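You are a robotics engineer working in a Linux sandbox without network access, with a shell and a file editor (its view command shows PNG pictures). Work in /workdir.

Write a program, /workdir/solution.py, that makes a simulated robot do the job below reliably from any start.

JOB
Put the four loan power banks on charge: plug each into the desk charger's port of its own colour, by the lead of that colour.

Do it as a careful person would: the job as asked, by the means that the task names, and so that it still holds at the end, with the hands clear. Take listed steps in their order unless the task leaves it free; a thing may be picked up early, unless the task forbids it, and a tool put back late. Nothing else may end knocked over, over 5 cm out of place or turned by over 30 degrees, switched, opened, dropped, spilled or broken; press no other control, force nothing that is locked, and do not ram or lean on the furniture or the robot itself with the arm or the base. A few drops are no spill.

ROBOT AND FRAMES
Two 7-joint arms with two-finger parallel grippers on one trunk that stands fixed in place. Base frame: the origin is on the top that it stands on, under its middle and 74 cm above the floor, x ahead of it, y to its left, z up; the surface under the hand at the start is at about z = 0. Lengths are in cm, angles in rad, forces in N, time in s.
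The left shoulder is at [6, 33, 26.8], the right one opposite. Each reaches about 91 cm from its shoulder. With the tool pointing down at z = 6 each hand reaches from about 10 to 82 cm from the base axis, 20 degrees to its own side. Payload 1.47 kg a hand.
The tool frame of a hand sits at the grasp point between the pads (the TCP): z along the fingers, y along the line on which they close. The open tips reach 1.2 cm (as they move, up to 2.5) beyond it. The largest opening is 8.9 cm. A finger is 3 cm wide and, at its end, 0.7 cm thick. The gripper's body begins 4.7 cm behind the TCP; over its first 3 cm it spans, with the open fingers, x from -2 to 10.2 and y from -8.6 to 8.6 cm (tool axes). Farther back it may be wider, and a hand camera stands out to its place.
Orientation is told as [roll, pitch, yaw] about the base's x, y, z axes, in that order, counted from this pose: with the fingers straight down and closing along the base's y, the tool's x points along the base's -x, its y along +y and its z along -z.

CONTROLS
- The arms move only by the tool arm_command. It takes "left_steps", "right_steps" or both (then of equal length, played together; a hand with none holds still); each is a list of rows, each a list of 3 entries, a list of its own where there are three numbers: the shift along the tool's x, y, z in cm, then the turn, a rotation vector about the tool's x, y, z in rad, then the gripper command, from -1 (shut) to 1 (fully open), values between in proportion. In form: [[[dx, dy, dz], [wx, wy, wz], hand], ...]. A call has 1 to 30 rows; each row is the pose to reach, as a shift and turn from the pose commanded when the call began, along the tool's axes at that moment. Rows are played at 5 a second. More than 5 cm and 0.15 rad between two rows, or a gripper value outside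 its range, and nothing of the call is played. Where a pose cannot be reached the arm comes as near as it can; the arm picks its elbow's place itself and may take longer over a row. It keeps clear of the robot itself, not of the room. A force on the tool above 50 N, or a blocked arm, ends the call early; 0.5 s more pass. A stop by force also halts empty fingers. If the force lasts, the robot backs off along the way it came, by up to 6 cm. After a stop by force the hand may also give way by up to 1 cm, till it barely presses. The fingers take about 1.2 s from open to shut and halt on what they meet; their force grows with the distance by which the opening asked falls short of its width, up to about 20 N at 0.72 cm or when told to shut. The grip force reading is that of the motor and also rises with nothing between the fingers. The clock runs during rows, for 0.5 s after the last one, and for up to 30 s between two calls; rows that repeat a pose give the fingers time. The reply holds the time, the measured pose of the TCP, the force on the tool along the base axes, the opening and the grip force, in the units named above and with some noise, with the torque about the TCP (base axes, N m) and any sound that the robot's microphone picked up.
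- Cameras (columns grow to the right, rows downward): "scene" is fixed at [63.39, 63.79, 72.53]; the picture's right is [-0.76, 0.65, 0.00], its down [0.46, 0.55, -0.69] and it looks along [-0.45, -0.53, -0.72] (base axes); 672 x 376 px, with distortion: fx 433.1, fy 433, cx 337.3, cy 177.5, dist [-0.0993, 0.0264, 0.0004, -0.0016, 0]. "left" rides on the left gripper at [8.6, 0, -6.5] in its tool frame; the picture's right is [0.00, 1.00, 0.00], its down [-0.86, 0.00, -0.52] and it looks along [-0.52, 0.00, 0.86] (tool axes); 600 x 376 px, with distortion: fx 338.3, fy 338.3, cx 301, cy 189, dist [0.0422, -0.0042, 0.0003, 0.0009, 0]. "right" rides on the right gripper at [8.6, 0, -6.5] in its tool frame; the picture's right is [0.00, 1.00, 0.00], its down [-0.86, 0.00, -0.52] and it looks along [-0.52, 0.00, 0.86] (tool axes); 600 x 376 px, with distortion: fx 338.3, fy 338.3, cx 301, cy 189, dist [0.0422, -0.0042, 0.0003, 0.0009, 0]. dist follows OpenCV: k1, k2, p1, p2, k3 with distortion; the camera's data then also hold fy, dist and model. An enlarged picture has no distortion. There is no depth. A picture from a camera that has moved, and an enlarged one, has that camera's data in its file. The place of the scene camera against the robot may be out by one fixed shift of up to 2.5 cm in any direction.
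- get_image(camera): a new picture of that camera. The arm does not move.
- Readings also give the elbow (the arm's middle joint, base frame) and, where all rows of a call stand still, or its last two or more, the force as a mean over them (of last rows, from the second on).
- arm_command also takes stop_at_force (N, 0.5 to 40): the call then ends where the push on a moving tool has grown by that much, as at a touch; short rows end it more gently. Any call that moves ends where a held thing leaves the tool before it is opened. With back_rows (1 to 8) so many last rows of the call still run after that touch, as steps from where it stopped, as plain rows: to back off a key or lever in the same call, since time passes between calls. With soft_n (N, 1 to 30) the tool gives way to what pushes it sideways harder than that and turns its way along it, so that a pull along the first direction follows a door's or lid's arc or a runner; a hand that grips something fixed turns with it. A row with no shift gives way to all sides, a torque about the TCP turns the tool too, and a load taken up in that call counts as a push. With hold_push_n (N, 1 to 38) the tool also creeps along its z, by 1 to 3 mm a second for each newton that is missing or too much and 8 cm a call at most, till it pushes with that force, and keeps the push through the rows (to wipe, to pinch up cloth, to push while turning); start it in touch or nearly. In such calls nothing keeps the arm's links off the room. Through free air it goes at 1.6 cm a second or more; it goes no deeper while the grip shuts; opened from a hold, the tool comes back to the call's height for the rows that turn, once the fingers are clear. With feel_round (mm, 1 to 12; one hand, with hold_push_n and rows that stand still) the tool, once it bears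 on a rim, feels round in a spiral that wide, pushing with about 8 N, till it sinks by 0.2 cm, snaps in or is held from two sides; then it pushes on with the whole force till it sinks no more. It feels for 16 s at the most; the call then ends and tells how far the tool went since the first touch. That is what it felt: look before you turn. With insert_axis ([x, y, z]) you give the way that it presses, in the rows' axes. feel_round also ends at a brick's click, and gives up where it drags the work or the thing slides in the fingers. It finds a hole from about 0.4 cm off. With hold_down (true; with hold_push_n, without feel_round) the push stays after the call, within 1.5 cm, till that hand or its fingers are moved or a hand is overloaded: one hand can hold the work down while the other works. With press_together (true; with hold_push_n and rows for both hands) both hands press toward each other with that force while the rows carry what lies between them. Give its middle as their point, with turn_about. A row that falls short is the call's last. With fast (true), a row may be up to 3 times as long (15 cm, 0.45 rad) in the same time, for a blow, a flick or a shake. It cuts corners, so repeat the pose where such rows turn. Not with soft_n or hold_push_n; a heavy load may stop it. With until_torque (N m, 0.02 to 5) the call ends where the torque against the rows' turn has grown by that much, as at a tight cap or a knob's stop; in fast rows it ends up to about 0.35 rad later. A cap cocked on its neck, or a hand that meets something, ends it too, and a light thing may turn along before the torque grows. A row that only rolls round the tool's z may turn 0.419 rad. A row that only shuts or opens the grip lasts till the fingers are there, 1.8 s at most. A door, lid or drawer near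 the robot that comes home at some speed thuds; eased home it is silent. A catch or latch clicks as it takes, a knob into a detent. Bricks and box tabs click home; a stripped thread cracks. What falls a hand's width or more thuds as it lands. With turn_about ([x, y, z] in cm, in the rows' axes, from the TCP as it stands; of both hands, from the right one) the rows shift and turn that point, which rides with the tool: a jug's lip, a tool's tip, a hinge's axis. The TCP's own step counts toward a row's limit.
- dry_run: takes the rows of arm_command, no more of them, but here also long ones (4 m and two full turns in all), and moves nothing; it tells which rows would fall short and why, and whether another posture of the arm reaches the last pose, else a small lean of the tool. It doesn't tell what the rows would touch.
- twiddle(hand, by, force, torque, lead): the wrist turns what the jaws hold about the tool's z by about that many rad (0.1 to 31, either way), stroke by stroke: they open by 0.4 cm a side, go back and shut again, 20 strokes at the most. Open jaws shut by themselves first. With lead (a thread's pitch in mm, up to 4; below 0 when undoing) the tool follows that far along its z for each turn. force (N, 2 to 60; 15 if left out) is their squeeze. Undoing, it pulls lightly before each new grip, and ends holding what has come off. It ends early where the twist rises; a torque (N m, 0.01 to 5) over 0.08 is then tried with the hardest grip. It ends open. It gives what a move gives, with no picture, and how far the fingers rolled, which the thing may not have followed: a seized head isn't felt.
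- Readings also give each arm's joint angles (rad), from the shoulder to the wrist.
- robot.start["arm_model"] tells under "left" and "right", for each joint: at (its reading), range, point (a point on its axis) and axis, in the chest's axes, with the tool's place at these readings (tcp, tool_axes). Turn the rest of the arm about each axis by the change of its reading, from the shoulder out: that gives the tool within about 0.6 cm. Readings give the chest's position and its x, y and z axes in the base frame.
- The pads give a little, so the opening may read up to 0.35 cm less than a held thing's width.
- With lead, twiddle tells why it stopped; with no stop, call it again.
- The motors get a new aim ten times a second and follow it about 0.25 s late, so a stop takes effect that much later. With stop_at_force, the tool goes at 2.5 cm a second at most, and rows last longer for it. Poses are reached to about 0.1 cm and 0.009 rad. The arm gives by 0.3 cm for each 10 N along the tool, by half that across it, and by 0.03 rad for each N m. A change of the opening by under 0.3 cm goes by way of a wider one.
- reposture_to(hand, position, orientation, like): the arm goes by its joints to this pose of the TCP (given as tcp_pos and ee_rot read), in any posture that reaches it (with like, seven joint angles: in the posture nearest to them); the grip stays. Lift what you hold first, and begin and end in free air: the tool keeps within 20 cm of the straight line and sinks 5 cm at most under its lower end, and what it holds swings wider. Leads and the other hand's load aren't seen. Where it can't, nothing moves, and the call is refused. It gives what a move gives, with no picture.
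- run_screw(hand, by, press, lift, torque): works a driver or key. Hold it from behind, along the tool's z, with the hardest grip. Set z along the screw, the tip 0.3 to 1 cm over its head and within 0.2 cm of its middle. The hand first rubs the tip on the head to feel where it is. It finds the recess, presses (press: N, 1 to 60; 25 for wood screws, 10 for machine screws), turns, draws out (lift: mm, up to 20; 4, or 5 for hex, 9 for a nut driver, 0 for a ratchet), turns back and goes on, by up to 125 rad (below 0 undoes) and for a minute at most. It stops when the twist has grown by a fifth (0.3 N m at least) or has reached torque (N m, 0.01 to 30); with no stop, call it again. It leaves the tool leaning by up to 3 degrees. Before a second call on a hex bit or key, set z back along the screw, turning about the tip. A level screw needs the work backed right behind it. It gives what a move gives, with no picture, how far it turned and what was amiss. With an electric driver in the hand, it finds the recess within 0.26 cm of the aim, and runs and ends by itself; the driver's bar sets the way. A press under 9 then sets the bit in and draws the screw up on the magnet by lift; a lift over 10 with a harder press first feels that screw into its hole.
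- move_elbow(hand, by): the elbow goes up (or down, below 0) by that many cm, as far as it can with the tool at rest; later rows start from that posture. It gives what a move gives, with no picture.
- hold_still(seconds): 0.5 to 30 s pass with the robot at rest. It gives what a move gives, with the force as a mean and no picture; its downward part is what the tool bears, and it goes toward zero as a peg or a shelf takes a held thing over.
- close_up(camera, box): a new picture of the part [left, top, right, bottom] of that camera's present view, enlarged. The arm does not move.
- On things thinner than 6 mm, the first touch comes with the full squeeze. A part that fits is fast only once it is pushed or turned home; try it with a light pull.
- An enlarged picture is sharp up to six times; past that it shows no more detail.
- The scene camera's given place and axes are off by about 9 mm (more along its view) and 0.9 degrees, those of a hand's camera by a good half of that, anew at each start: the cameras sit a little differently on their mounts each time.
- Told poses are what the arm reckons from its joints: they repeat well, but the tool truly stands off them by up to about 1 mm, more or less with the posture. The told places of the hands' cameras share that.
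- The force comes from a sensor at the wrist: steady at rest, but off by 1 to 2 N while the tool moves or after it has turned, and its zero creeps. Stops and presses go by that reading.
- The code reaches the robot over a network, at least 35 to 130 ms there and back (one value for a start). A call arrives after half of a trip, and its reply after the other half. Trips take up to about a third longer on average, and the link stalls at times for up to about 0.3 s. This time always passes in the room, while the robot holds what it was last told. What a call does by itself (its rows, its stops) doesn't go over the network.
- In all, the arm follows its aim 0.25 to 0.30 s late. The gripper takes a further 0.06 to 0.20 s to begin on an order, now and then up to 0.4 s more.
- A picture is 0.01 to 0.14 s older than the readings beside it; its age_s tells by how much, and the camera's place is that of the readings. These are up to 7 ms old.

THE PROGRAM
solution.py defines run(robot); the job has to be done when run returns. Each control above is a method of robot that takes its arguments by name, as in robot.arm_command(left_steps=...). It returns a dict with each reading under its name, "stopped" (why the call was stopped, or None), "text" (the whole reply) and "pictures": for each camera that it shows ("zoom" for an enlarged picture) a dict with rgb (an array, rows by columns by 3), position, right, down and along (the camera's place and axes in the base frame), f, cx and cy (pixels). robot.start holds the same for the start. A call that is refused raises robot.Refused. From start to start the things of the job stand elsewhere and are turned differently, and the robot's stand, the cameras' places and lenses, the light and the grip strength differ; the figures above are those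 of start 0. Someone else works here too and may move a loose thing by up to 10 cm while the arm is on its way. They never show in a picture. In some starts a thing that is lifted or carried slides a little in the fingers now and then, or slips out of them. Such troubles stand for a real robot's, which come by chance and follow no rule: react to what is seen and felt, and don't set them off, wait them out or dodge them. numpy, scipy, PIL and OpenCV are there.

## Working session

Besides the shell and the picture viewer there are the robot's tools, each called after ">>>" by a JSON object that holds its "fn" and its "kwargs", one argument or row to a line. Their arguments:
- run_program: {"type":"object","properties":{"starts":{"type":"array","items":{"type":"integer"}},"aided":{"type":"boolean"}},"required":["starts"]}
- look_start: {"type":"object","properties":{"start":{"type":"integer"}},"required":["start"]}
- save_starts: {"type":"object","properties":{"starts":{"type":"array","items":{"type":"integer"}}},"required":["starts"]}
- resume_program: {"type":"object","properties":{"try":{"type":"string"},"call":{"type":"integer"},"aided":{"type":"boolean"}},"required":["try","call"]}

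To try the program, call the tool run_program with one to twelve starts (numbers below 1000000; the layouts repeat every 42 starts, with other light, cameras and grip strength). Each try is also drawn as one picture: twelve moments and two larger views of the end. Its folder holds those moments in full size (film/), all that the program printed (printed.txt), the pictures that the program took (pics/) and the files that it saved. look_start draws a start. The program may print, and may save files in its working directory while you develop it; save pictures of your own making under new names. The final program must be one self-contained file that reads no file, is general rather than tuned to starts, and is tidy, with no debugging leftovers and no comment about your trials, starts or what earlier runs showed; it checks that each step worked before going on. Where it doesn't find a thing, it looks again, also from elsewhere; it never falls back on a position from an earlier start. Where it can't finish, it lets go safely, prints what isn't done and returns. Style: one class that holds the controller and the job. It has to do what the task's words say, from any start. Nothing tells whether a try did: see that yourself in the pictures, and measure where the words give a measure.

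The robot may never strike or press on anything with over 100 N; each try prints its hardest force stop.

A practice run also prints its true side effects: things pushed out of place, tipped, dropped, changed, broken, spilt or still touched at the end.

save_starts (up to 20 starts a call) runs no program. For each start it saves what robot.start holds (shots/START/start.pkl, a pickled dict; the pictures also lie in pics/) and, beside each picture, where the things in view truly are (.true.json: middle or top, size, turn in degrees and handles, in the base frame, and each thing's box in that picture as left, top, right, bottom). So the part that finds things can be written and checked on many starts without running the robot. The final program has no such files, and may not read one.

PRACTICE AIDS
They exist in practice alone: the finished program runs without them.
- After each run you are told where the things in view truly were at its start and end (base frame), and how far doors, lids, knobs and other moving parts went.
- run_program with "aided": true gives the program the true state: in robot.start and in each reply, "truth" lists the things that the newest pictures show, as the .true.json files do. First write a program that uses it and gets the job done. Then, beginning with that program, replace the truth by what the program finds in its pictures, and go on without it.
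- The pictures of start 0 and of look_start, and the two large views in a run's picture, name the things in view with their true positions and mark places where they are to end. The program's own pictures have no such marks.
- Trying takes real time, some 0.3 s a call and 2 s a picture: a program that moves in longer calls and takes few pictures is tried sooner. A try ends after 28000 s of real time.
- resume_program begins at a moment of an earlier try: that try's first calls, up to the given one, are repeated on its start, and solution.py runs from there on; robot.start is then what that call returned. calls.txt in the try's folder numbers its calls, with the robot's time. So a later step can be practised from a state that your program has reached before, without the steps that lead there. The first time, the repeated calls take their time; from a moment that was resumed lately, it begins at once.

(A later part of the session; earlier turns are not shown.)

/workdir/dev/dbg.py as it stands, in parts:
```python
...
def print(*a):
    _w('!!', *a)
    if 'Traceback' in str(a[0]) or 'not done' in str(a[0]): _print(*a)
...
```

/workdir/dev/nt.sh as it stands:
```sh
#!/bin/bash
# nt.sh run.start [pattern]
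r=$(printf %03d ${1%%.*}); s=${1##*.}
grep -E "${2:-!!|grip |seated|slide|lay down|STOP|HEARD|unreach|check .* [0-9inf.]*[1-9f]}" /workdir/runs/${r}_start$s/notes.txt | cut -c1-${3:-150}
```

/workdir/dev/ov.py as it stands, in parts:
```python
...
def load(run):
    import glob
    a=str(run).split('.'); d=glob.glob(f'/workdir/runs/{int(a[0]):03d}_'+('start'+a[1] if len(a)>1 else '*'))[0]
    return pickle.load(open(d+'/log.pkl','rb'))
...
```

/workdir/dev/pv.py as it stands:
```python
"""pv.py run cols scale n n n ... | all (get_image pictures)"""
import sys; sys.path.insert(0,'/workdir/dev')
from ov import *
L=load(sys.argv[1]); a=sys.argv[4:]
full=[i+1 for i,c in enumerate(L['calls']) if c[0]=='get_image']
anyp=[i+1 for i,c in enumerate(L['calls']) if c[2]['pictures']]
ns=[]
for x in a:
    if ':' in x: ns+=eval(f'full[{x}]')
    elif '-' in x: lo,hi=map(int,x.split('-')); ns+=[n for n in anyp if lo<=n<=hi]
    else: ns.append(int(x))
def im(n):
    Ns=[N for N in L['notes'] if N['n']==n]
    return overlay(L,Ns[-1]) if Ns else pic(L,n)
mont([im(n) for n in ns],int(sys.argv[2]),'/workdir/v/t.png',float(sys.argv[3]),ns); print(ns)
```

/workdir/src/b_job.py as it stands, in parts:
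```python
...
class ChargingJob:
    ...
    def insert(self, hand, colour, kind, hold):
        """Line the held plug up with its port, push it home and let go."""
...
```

>>> {"fn": "run_program", "kwargs": {
  "starts": [1,3,7,11,8,16,28,31],
  "aided": true
}}

```text
start 1: the program ran to its end; ended at 396 s after 292 calls; force stops 0; side effects: none; picture: runs/016_start1/film.png
truly, at the start (base frame, cm): blue charging lead middle [21.1, 30.4, 0.2]; wide blue plug middle [32.8, 32.9, 0.5], turned -92.0 degrees; small blue plug middle [32.4, 26.9, 0.4], turned -92.0 degrees; red charging lead middle [36.1, -3.2, 0.2]; wide red plug middle [32.6, 7.7, 0.5], turned 15.0 degrees; small red plug middle [38.5, 9.0, 0.4], turned 15.0 degrees; yellow charging lead middle [36.5, -18.7, 0.2]; wide yellow plug middle [39.1, -31.3, 0.5], turned 159.0 degrees; small yellow plug middle [33.5, -29.0, 0.4], turned 159.0 degrees; green charging lead middle [20.6, -52.3, 0.2]; wide green plug middle [28.1, -42.9, 0.5], turned -53.0 degrees; small green plug middle [31.5, -47.8, 0.4], turned -53.0 degrees
truly, at the end (base frame, cm): blue charging lead middle [34.9, -24.8, 2.5]; wide blue plug middle [41.8, -15.2, 4.2], turned -90.0 degrees; small blue plug middle [41.6, -24.5, 4.2], turned -90.0 degrees; red charging lead middle [34.5, 0.3, 2.1]; wide red plug middle [41.8, -8.3, 4.2], turned -90.0 degrees; small red plug middle [41.6, 13.5, 4.2], turned -90.0 degrees; yellow charging lead middle [32.1, -2.0, 2.5]; wide yellow plug middle [41.8, -4.9, 4.2], turned -90.0 degrees; small yellow plug middle [41.6, 4.5, 4.2], turned -90.0 degrees; green charging lead middle [30.8, -22.8, 1.6]; wide green plug middle [41.8, -11.7, 4.2], turned -90.0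 degrees; small green plug middle [41.6, -33.5, 4.2], turned -90.0 degrees
seated 8 real 535 cpu 10

start 3: the program ran to its end; ended at 680 s after 521 calls; force stops 0; side effects: none; picture: runs/016_start3/film.png
truly, at the start (base frame, cm): blue charging lead middle [39.9, 36.7, 0.2]; wide blue plug middle [49.9, 43.3, 0.5], turned -71.0 degrees; small blue plug middle [51.7, 37.5, 0.4], turned -71.0 degrees; red charging lead middle [33.4, 0.3, 0.3]; wide red plug middle [28.4, 11.1, 0.5], turned 12.0 degrees; small red plug middle [34.3, 12.1, 0.4], turned 12.0 degrees; yellow charging lead middle [32.9, -10.3, 0.3]; wide yellow plug middle [39.6, -20.5, 0.5], turned -159.0 degrees; small yellow plug middle [33.8, -21.8, 0.4], turned -164.0 degrees; green charging lead middle [36.4, -40.1, 0.2]; wide green plug middle [48.4, -39.7, 0.5], turned -103.0 degrees; small green plug middle [46.9, -45.5, 0.4], turned -103.0 degrees
truly, at the end (base frame, cm): blue charging lead middle [32.2, -13.9, 3.6]; wide blue plug middle [41.8, -5.1, 4.2], turned -90.0 degrees; small blue plug middle [34.1, -20.3, 0.7], turned -147.0 degrees; red charging lead middle [34.9, 8.5, 2.1]; wide red plug middle [41.8, 1.7, 4.2], turned -90.0 degrees; small red plug middle [41.6, 23.5, 4.2], turned -90.0 degrees; yellow charging lead middle [33.9, -6.4, 0.3]; wide yellow plug middle [39.8, -19.2, 0.5], turned -162.0 degrees; small yellow plug middle [31.9, -16.9, 0.4], turned -170.0 degrees; green charging lead middle [34.6, -13.6, 3.5]; wide green plug middle [41.8, -1.7, 4.2], turned -90.0 degrees; small green plug middle [41.6, -23.5, 4.2], turned -90.0 degrees
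not done: the wide yellow plug is not in its port
not done: the small yellow plug is not in its port
not done: the small blue plug is not in its port
seated 5 real 860 cpu 17

start 7: the program ran to its end; ended at 329 s after 267 calls; force stops 0; side effects: none; picture: runs/016_start7/film.png
truly, at the start (base frame, cm): blue charging lead middle [34.0, 35.8, 0.2]; wide blue plug middle [43.3, 43.4, 0.5], turned -65.0 degrees; small blue plug middle [45.6, 37.9, 0.4], turned -65.0 degrees; red charging lead middle [32.1, -1.5, 0.2]; wide red plug middle [25.2, 8.2, 0.5], turned 21.0 degrees; small red plug middle [30.9, 10.2, 0.4], turned 21.0 degrees; yellow charging lead middle [11.5, -3.2, 0.2]; wide yellow plug middle [20.8, -10.6, 0.5], turned -143.0 degrees; small yellow plug middle [15.9, -14.1, 0.4], turned -143.0 degrees; green charging lead middle [28.0, -50.0, 0.2]; wide green plug middle [39.8, -48.0, 0.5], turned -95.0 degrees; small green plug middle [39.1, -54.0, 0.4], turned -95.0 degrees
truly, at the end (base frame, cm): blue charging lead middle [34.9, -18.6, 3.6]; wide blue plug middle [41.8, -10.1, 4.2], turned -90.0 degrees; small blue plug middle [41.6, -19.5, 4.2], turned 90.0 degrees; red charging lead middle [34.0, 4.8, 2.5]; wide red plug middle [41.8, -3.3, 4.2], turned -90.0 degrees; small red plug middle [41.6, 18.5, 4.2], turned -90.0 degrees; yellow charging lead middle [32.6, 6.4, 2.1]; wide yellow plug middle [41.8, 0.1, 4.2], turned -90.0 degrees; small yellow plug middle [41.6, 9.5, 4.2], turned -90.0 degrees; green charging lead middle [38.0, -17.4, 2.3]; wide green plug middle [41.8, -6.7, 4.2], turned -90.0 degrees; small green plug middle [41.6, -28.5, 4.2], turned -90.0 degrees
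seated 8 real 501 cpu 9

start 11: the program ran to its end; ended at 389 s after 285 calls; force stops 0; side effects: none; picture: runs/016_start11/film.png
truly, at the start (base frame, cm): blue charging lead middle [37.1, 41.7, 0.2]; wide blue plug middle [46.3, 48.8, 0.5], turned -59.0 degrees; small blue plug middle [49.2, 43.6, 0.4], turned -59.0 degrees; red charging lead middle [30.7, 21.8, 0.2]; wide red plug middle [21.7, 29.6, 0.5], turned 35.0 degrees; small red plug middle [26.7, 32.9, 0.4], turned 35.0 degrees; yellow charging lead middle [34.7, 1.8, 0.2]; wide yellow plug middle [32.6, -10.3, 0.5], turned 150.0 degrees; small yellow plug middle [27.5, -7.2, 0.4], turned 150.0 degrees; green charging lead middle [20.7, -24.4, 0.2]; wide green plug middle [32.7, -23.8, 0.5], turned -102.0 degrees; small green plug middle [31.3, -29.7, 0.4], turned -102.0 degrees
truly, at the end (base frame, cm): blue charging lead middle [33.4, -1.5, 4.1]; wide blue plug middle [41.8, 4.9, 4.2], turned -90.0 degrees; small blue plug middle [41.6, -4.5, 4.2], turned 90.0 degrees; red charging lead middle [34.1, 19.8, 2.4]; wide red plug middle [41.8, 11.7, 4.2], turned -90.0 degrees; small red plug middle [41.6, 33.5, 4.2], turned -90.0 degrees; yellow charging lead middle [32.5, 20.4, 2.1]; wide yellow plug middle [41.8, 15.1, 4.2], turned -90.0 degrees; small yellow plug middle [41.6, 24.5, 4.2], turned -90.0 degrees; green charging lead middle [30.6, -2.8, 1.6]; wide green plug middle [41.7, 8.3, 4.2], turned -90.0 degrees; small green plug middle [41.6, -13.5, 4.2], turned -90.0 degrees
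seated 8 real 552 cpu 9

start 8: the program ran to its end; ended at 426 s after 322 calls; force stops 0; side effects: none; picture: runs/016_start8/film.png
truly, at the start (base frame, cm): blue charging lead middle [43.1, 47.6, 0.2]; wide blue plug middle [54.8, 45.3, 0.5], turned -116.0 degrees; small blue plug middle [52.0, 39.9, 0.4], turned -116.0 degrees; red charging lead middle [14.4, 7.9, 0.2]; wide red plug middle [18.7, 19.1, 0.5], turned -36.0 degrees; small red plug middle [23.5, 15.5, 0.4], turned -36.0 degrees; yellow charging lead middle [35.9, -13.0, 0.2]; wide yellow plug middle [37.6, -25.4, 0.5], turned 164.0 degrees; small yellow plug middle [31.9, -23.5, 0.4], turned 164.0 degrees; green charging lead middle [23.3, -49.4, 0.2]; wide green plug middle [32.0, -41.2, 0.5], turned -61.0 degrees; small green plug middle [34.7, -46.6, 0.4], turned -61.0 degrees
truly, at the end (base frame, cm): blue charging lead middle [34.0, -14.1, 2.9]; wide blue plug middle [41.8, -5.1, 4.2], turned -90.0 degrees; small blue plug middle [41.6, -14.5, 4.2], turned -90.0 degrees; red charging lead middle [34.5, 15.5, 2.6]; wide red plug middle [41.8, 1.7, 4.2], turned -90.0 degrees; small red plug middle [41.6, 23.5, 4.2], turned -90.0 degrees; yellow charging lead middle [32.3, 9.8, 2.2]; wide yellow plug middle [41.6, 5.1, 4.2], turned -90.0 degrees; small yellow plug middle [41.6, 14.5, 4.2], turned -90.0 degrees; green charging lead middle [30.8, -13.0, 1.7]; wide green plug middle [41.8, -1.7, 4.2], turned -90.0 degrees; small green plug middle [41.6, -23.5, 4.2], turned -90.0 degrees
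seated 8 real 571 cpu 11

start 16: the program ran to its end; ended at 383 s after 283 calls; force stops 0; side effects: none; picture: runs/016_start16/film.png
truly, at the start (base frame, cm): blue charging lead middle [28.9, 24.2, 0.2]; wide blue plug middle [40.8, 22.4, 0.5], turned -113.0 degrees; small blue plug middle [38.3, 17.0, 0.4], turned -113.0 degrees; red charging lead middle [24.8, -8.6, 0.2]; small red plug middle [21.5, 2.7, 0.4], turned 31.0 degrees; yellow charging lead middle [36.3, -19.0, 0.2]; wide yellow plug middle [32.9, -31.6, 0.5], turned 145.0 degrees; small yellow plug middle [28.1, -28.0, 0.4], turned 145.0 degrees; green charging lead middle [40.1, -49.8, 0.2]; wide green plug middle [50.6, -44.1, 0.5], turned -76.0 degrees; small green plug middle [51.9, -49.9, 0.4], turned -76.0 degrees
truly, at the end (base frame, cm): blue charging lead middle [34.2, -24.9, 2.9]; wide blue plug middle [41.7, -15.1, 4.2], turned -90.0 degrees; small blue plug middle [41.6, -24.5, 4.2], turned -90.0 degrees; red charging lead middle [34.4, 1.9, 2.5]; wide red plug middle [41.8, -8.3, 4.2], turned -90.0 degrees; small red plug middle [41.6, 13.5, 4.2], turned -90.0 degrees; yellow charging lead middle [33.6, -2.8, 2.9]; wide yellow plug middle [41.8, -4.9, 4.2], turned -90.0 degrees; small yellow plug middle [41.6, 4.5, 4.2], turned -90.0 degrees; green charging lead middle [30.8, -22.8, 1.7]; wide green plug middle [41.8, -11.7, 4.2], turned -90.0 degrees; small green plug middle [41.6, -33.5, 4.2], turned -90.0 degrees
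seated 8 real 567 cpu 10

start 28: the program ran to its end; ended at 485 s after 380 calls; force stops 0; side effects: none; picture: runs/016_start28/film.png
truly, at the start (base frame, cm): blue charging lead middle [24.5, 32.7, 0.2]; wide blue plug middle [32.0, 42.1, 0.5], turned -53.0 degrees; small blue plug middle [35.5, 37.2, 0.4], turned -53.0 degrees; red charging lead middle [29.0, 12.2, 0.3]; wide red plug middle [19.8, 20.2, 0.5], turned 39.0 degrees; small red plug middle [24.9, 23.2, 0.4], turned 33.0 degrees; yellow charging lead middle [32.3, 1.6, 0.3]; wide yellow plug middle [38.9, -8.4, 0.5], turned -160.0 degrees; small yellow plug middle [33.2, -10.2, 0.4], turned -162.0 degrees; green charging lead middle [36.4, -34.6, 0.2]; wide green plug middle [43.9, -25.3, 0.5], turned -54.0 degrees; small green plug middle [47.4, -30.2, 0.4], turned -54.0 degrees
truly, at the end (base frame, cm): blue charging lead middle [30.1, 17.5, 2.4]; wide blue plug middle [41.8, 4.9, 4.2], turned -90.0 degrees; small blue plug middle [35.5, 35.4, 0.4], turned 171.0 degrees; red charging lead middle [36.3, 20.8, 2.0]; wide red plug middle [41.8, 11.7, 4.2], turned -90.0 degrees; small red plug middle [41.6, 33.4, 4.2], turned -89.0 degrees; yellow charging lead middle [32.6, 18.1, 2.4]; wide yellow plug middle [41.8, 15.1, 4.2], turned -90.0 degrees; small yellow plug middle [41.6, 24.5, 4.2], turned -90.0 degrees; green charging lead middle [37.4, 0.4, 2.6]; wide green plug middle [41.8, 8.3, 4.2], turned -90.0 degrees; small green plug middle [41.6, -13.5, 4.2], turned -90.0 degrees
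not done: the small blue plug is not in its port
seated 7 real 676 cpu 12

start 31: the program ran to its end; ended at 28 s after 19 calls; force stops 0; side effects: none; picture: runs/016_start31/film.png
truly, at the start (base frame, cm): blue charging lead middle [43.7, 32.3, 0.2]; wide blue plug middle [55.1, 35.7, 0.5], turned -88.0 degrees; small blue plug middle [55.2, 29.7, 0.4], turned -88.0 degrees; red charging lead middle [30.7, -3.5, 0.2]; wide red plug middle [34.0, 8.0, 0.5], turned -31.0 degrees; small red plug middle [39.1, 4.8, 0.4], turned -31.0 degrees; yellow charging lead middle [41.4, -7.3, 4.0]; wide yellow plug middle [38.3, -18.3, 0.5], turned 144.0 degrees; small yellow plug middle [33.6, -14.6, 0.4], turned 144.0 degrees; green charging lead middle [31.1, -53.1, 0.2]; wide green plug middle [41.9, -48.0, 0.5], turned -79.0 degrees; small green plug middle [42.8, -53.9, 0.4], turned -79.0 degrees
truly, at the end (base frame, cm): blue charging lead middle [43.7, 32.3, 0.2]; wide blue plug middle [55.1, 35.7, 0.5], turned -88.0 degrees; small blue plug middle [55.2, 29.7, 0.4], turned -88.0 degrees; red charging lead middle [30.7, -3.5, 0.2]; wide red plug middle [34.0, 8.0, 0.5], turned -31.0 degrees; small red plug middle [39.1, 4.8, 0.4], turned -31.0 degrees; yellow charging lead middle [41.4, -7.3, 4.0]; wide yellow plug middle [38.3, -18.3, 0.5], turned 144.0 degrees; small yellow plug middle [33.6, -14.6, 0.4], turned 144.0 degrees; green charging lead middle [31.1, -53.1, 0.2]; wide green plug middle [41.9, -48.0, 0.5], turned -79.0 degrees; small green plug middle [42.8, -53.9, 0.4], turned -79.0 degrees
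not done: the wide red plug is not in its port
not done: the small red plug is not in its port
not done: the wide yellow plug is not in its port
not done: the small yellow plug is not in its port
not done: the wide green plug is not in its port
not done: the small green plug is not in its port
not done: the wide blue plug is not in its port
not done: the small blue plug is not in its port
seated 0 real 29 cpu 0
```

```bash
cd /workdir; for s in 3 28 31; do echo == $s; dev/nt.sh 16.$s '!!|grip |slide|lay down|STOP|HEARD|unreach' 110; done; for s in 1 7 8 11 16; do echo == $s; dev/nt.sh 16.$s '!!|False|slide|STOP|HEARD|unreach|press 26|check \w+ \w+ (inf|0.[1-9])' 110; done; grep -h -B3 "seated yellow wide" runs/016_start8/notes.txt; python3 dev/pv.py 16.31 3 0.8 0:6
```

```text
== 3
[56 53s] grip red wide left 1.786 0.0 True
[78 84s] grip red small left 1.776 0.0 True
[101 114s] grip yellow wide right -1.217 -2.4 False
[111 127s] !! yellow lead: the fingers shut to 0.27 cm instead of 0.6
[118 133s] grip yellow wide right -1.203 -2.4 False
[128 146s] !! yellow lead: the fingers shut to 0.27 cm instead of 0.6
[135 152s] grip yellow wide right -1.194 -2.4 False
[145 165s] !! yellow lead: the fingers shut to 0.27 cm instead of 0.6
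[152 172s] grip yellow wide right -1.186 -2.4 False
[162 184s] !! yellow lead: the fingers shut to 0.27 cm instead of 0.6
[169 191s] grip yellow wide right -1.194 -2.4 False
[179 204s] !! yellow lead: the fingers shut to 0.27 cm instead of 0.6
[186 211s] grip yellow wide right -1.189 -2.4 False
[196 224s] !! yellow lead: the fingers shut to 0.27 cm instead of 0.6
[203 231s] grip yellow wide right -1.178 -2.4 False
[213 244s] !! yellow lead: the fingers shut to 0.27 cm instead of 0.6
[220 251s] grip yellow wide right -1.168 -2.4 False
[230 264s] !! yellow lead: the fingers shut to 0.27 cm instead of 0.6
[237 270s] grip yellow wide right -1.175 -2.4 False
[247 284s] !! yellow lead: the fingers shut to 0.27 cm instead of 0.6
[254 291s] grip yellow wide right -1.21 -2.4 False
[264 303s] !! yellow lead: the fingers shut to 0.27 cm instead of 0.6
[272 312s] grip blue small left 0.324 0.0 False
[280 322s] lay down 2.28 [32.202 24.986  2.62   0.     0.     0.351] 0.0
[291 339s] grip blue wide left 0.478 0.0 True
[314 375s] grip blue small left 1.547 0.0 True
[332 404s] !! blue lead: the plug sits badly in the fingers
[332 404s] lay down 0.995 [ 34.65  -20.479   2.62    0.      0.      0.003] 0.0
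[343 422s] grip blue small right 0.083 0.0 False
[351 431s] lay down 0.8 [ 32.156 -25.891   2.62    0.      0.      0.12 ] -0.75
[361 446s] grip blue small right 0.134 0.0 False
[369 455s] lay down 1.498 [ 24.655 -13.584   2.62    0.      0.      0.111] 0.75
[380 474s] grip blue small left 0.055 0.0 False
[388 483s] lay down 0.736 [ 24.654 -19.675   2.62    0.      0.      0.101] -0.75
[398 500s] grip blue small right 0.053 0.0 False
[406 510s] lay down 0.755 [ 29.651 -22.576   2.62    0.      0.      0.051] 0.75
[416 525s] grip blue small right 0.087 0.0 False
[424 534s] lay down 0.809 [ 34.653 -25.11    2.62    0.      0.      0.086] -0.75
[434 554s] grip blue small right -5.945 0.0 False
[442 564s] lay down 1.151 [ 29.697 -29.427   2.62    0.      0.     -5.948] 0.75
[452 584s] grip blue small right 0.171 0.0 False
[460 592s] lay down 1.205 [ 34.66  -24.327   2.62    0.      0.      0.153] -0.75
[471 608s] grip green small right -0.229 0.0 True
[493 636s] grip green wide right -0.694 0.0 True
[521 680s] !! not done: the wide yellow plug is not in its port
[521 680s] !! not done: the small yellow plug is not in its port
[521 680s] !! not done: the small blue plug is not in its port
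== 28
[55 48s] grip red wide left 2.261 0.0 True
[78 81s] grip red small left 2.152 0.0 True
[101 112s] grip yellow wide right -1.217 0.0 True
[124 144s] grip yellow small left -1.164 0.0 True
[147 181s] grip green small right -5.647 0.0 False
[155 189s] lay down 1.74 [ 34.816 -22.241   2.62    0.      0.     -5.647] 0.0
[167 214s] grip green small left 0.879 0.0 True
[189 244s] grip green wide right -0.854 0.0 True
[214 280s] grip blue wide left 0.652 0.0 True
[236 312s] grip blue small left 1.307 -2.4 False
[246 324s] !! blue lead: the fingers shut to 0.27 cm instead of 0.6
[252 330s] grip blue small left 1.324 -2.4 False
[262 342s] !! blue lead: the fingers shut to 0.27 cm instead of 0.6
[268 348s] grip blue small left 1.343 -2.4 False
[278 360s] !! blue lead: the fingers shut to 0.27 cm instead of 0.6
[284 367s] grip blue small left 1.351 -2.4 False
[294 379s] !! blue lead: the fingers shut to 0.27 cm instead of 0.6
[300 385s] grip blue small left 1.352 -2.4 False
[310 397s] !! blue lead: the fingers shut to 0.27 cm instead of 0.6
[316 403s] grip blue small left 1.35 -2.4 False
[326 415s] !! blue lead: the fingers shut to 0.27 cm instead of 0.6
[330 420s] slide out
[341 443s] grip blue small left 1.343 -2.4 False
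[351 455s] !! blue lead: the fingers shut to 0.27 cm instead of 0.6
[357 462s] grip blue small left 1.367 -2.4 False
[367 474s] !! blue lead: the fingers shut to 0.27 cm instead of 0.6
[380 485s] !! not done: the small blue plug is not in its port
== 31
[18 25s] !! stopped: the charger was not found
[19 28s] !! not done: the wide red plug is not in its port
[19 28s] !! not done: the small red plug is not in its port
[19 28s] !! not done: the wide yellow plug is not in its port
[19 28s] !! not done: the small yellow plug is not in its port
[19 28s] !! not done: the wide green plug is not in its port
[19 28s] !! not done: the small green plug is not in its port
[19 28s] !! not done: the wide blue plug is not in its port
[19 28s] !! not done: the small blue plug is not in its port
== 1
[96 110s] slide out
[153 196s] grip green small right -5.632 0.0 False
[172 230s] grip green wide right -5.736 0.0 False
[253 345s] press 26 1.28 snap [-0.5, -0.6, -3.1]
[292 396s] !! all four power banks are on charge
== 7
[194 231s] grip blue small left 0.429 0.0 False
[267 329s] !! all four power banks are on charge
== 8
[146 169s] grip green small right -5.782 0.0 False
[165 201s] grip green small right -5.403 0.0 False
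[184 234s] grip green wide right -6.075 0.0 False
[249 323s] grip blue small left 5.836 0.0 False
[322 426s] !! all four power banks are on charge
== 11
[54 58s] grip red wide right -4.104 0.0 False
[87 113s] press 26 1.165 snap [-0.8, 0.1, 0.1]
[134 185s] press 26 1.274 snap [-1.5, -0.3, -1.2]
[212 290s] grip blue small left 0.554 2.2 False
[285 388s] !! all four power banks are on charge
== 16
[145 183s] grip green small right -6.04 0.0 False
[210 280s] grip blue small left -0.396 0.0 False
[283 383s] !! all four power banks are on charge
[113 122s] port match 0.925 [ 0.05 -0.03]
[113 122s] port yellow wide [-0.    0.05 -0.03  0.    0.    0.  ]
[115 127s] press 18 1.053 snap [3.2, 1.7, -2.3]
[115 127s] seated yellow wide right (0, 0.07) [-0.147  0.057 -0.024]
[3, 6, 9, 12, 15, 18]
```

View /workdir/v/t.png

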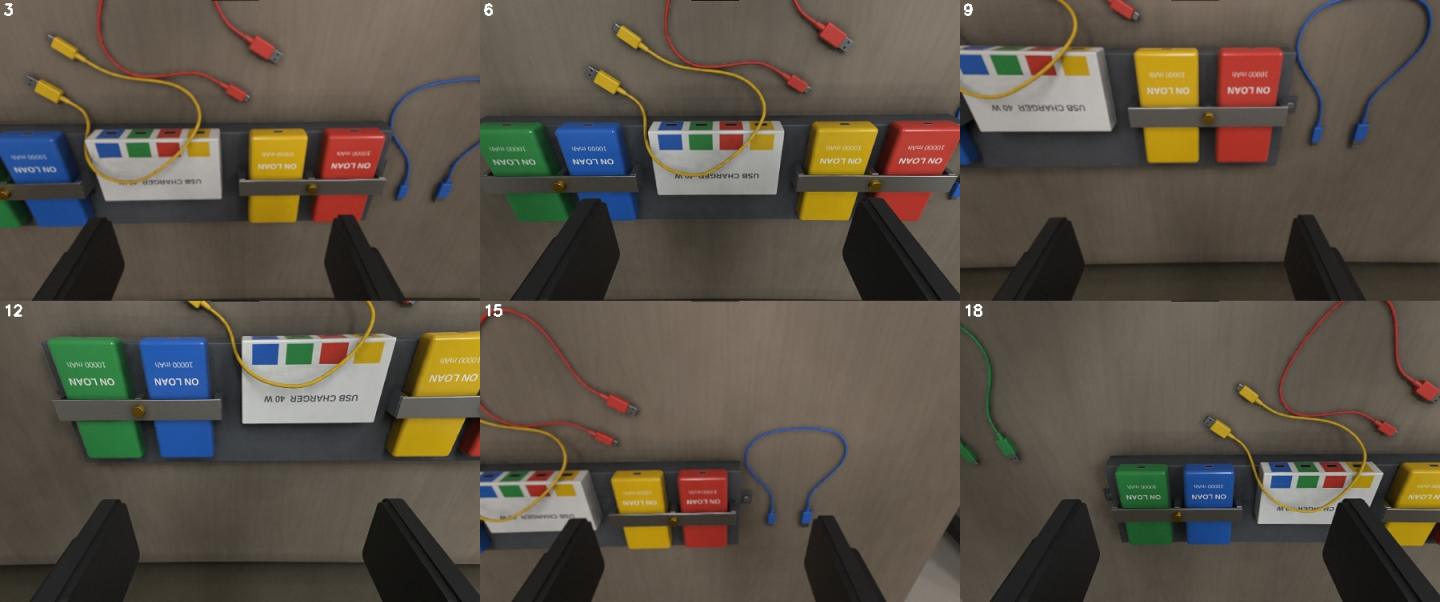

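```bash
cd /workdir && grep -E "^\[3[123][0-9] " runs/016_start3/notes.txt | cut -c1-140; python3 dev/pv.py 16.3 4 0.7 310 323 332 339 340 347 358 377 395 413 431 449; python3 - <<'E'
import sys; sys.path.insert(0,'/workdir/dev')
from ov import *
L=load('16.3')
for n in range(305,470):
    r=L['calls'][n-1][2]
    if r['pictures']:
        for t in r['truth']:
            if t['name']=='small blue plug' and (n<335 or L['calls'][n-1][0]=='get_image'): print(n,t['centre'],t.get('yaw'),t.get('tilt'),t['foot_top_z'])
E
```

```text
[312 372s] recognise [('s', 0, 0.011), ('s', 1, 0.071), ('s', 0, 0.061), ('s', 1, 0.095)]
[312 372s] spot blue [31.72  18.257  0.5  ] small [31.773 18.327  0.4    0.     0.     1.547] 0.011
[314 375s] grip blue small left 1.547 0.0 True
[319 379s] inspect blue small [31.716 18.474  0.645  0.212  0.253  1.561] 0.026
[319 379s] inspect blue small [31.716 18.474  0.645  0.212  0.253  1.561] 0.026
[322 384s] picked left [-0.057  0.016  0.005  0.     0.     0.005] 1.5
[324 390s] edges [-0.78  1.48] [-0.32  0.35] 0.235
[324 390s] hold blue small [ 1.107  0.015 -1.931 -0.196] [ 0.272  0.015  0.274 -0.449]
[326 392s] port match 0.966 [ 0.01 -0.02]
[326 392s] port blue small [-0.    0.01 -0.02  0.    0.    0.  ]
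[328 398s] press 18 0.537  [-1.6, 0.3, -0.1]
[329 401s] press 26 0.685  [-0.9, 0.2, 0.0]
[332 404s] edges [-0.74  1.17] [-0.41  0.31] 0.081
[332 404s] hold blue small [ 0.435 -0.05  -1.684  0.173] [ 0.    -0.065  0.38   0.369]
[332 404s] !! blue lead: the plug sits badly in the fingers
[332 404s] lay down 0.995 [ 34.65  -20.479   2.62    0.      0.      0.003] 0.0
311 [31.8, 18.6, 0.8] -8.0 81 [-0.1, 1.8]
312 [31.8, 18.6, 0.8] -8.0 81 [-0.1, 1.8]
317 [31.8, 18.6, 0.8] -8.0 81 [-0.1, 1.8]
319 [31.8, 18.6, 0.8] -8.0 81 [-0.1, 1.8]
324 [38.4, -14.5, 4.4] -85.0 96 [3.5, 5.2]
326 [39.5, -14.5, 4.1] -105.0 71 [3.0, 5.3]
332 [38.0, -14.5, 4.1] -103.0 72 [3.0, 5.3]
340 [35.1, -19.7, 0.8] 112.0 86 [0.0, 1.6]
358 [33.8, -25.4, 0.8] 163.0 83 [-0.1, 1.6]
376 [25.8, -13.5, 0.8] 127.0 85 [-0.1, 1.6]
395 [26.1, -19.5, 0.7] -176.0 83 [-0.1, 1.5]
413 [30.8, -21.9, 0.7] 175.0 83 [-0.1, 1.6]
431 [35.9, -22.8, 0.7] -166.0 83 [-0.1, 1.6]
449 [31.5, -27.0, 0.7] -171.0 83 [-0.1, 1.6]
467 [35.7, -23.6, 0.7] -159.0 83 [-0.1, 1.6]Traceback (most recent call last):
  File "/workdir/dev/pv.py", line 15, in <module>
    mont([im(n) for n in ns],int(sys.argv[2]),'/workdir/v/t.png',float(sys.argv[3]),ns); print(ns)
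          ~~^^^
  File "/workdir/dev/pv.py", line 14, in im
    return overlay(L,Ns[-1]) if Ns else pic(L,n)
                                        ~~~^^^^^
  File "/workdir/dev/ov.py", line 13, in pic
    p=list(L['calls'][n-1][2]['pictures'].values())[0]
      ~~~~~~~~~~~~~~~~~~~~~~~~~~~~~~~~~~~~~~~~~~~~~^^^
IndexError: list index out of range
```

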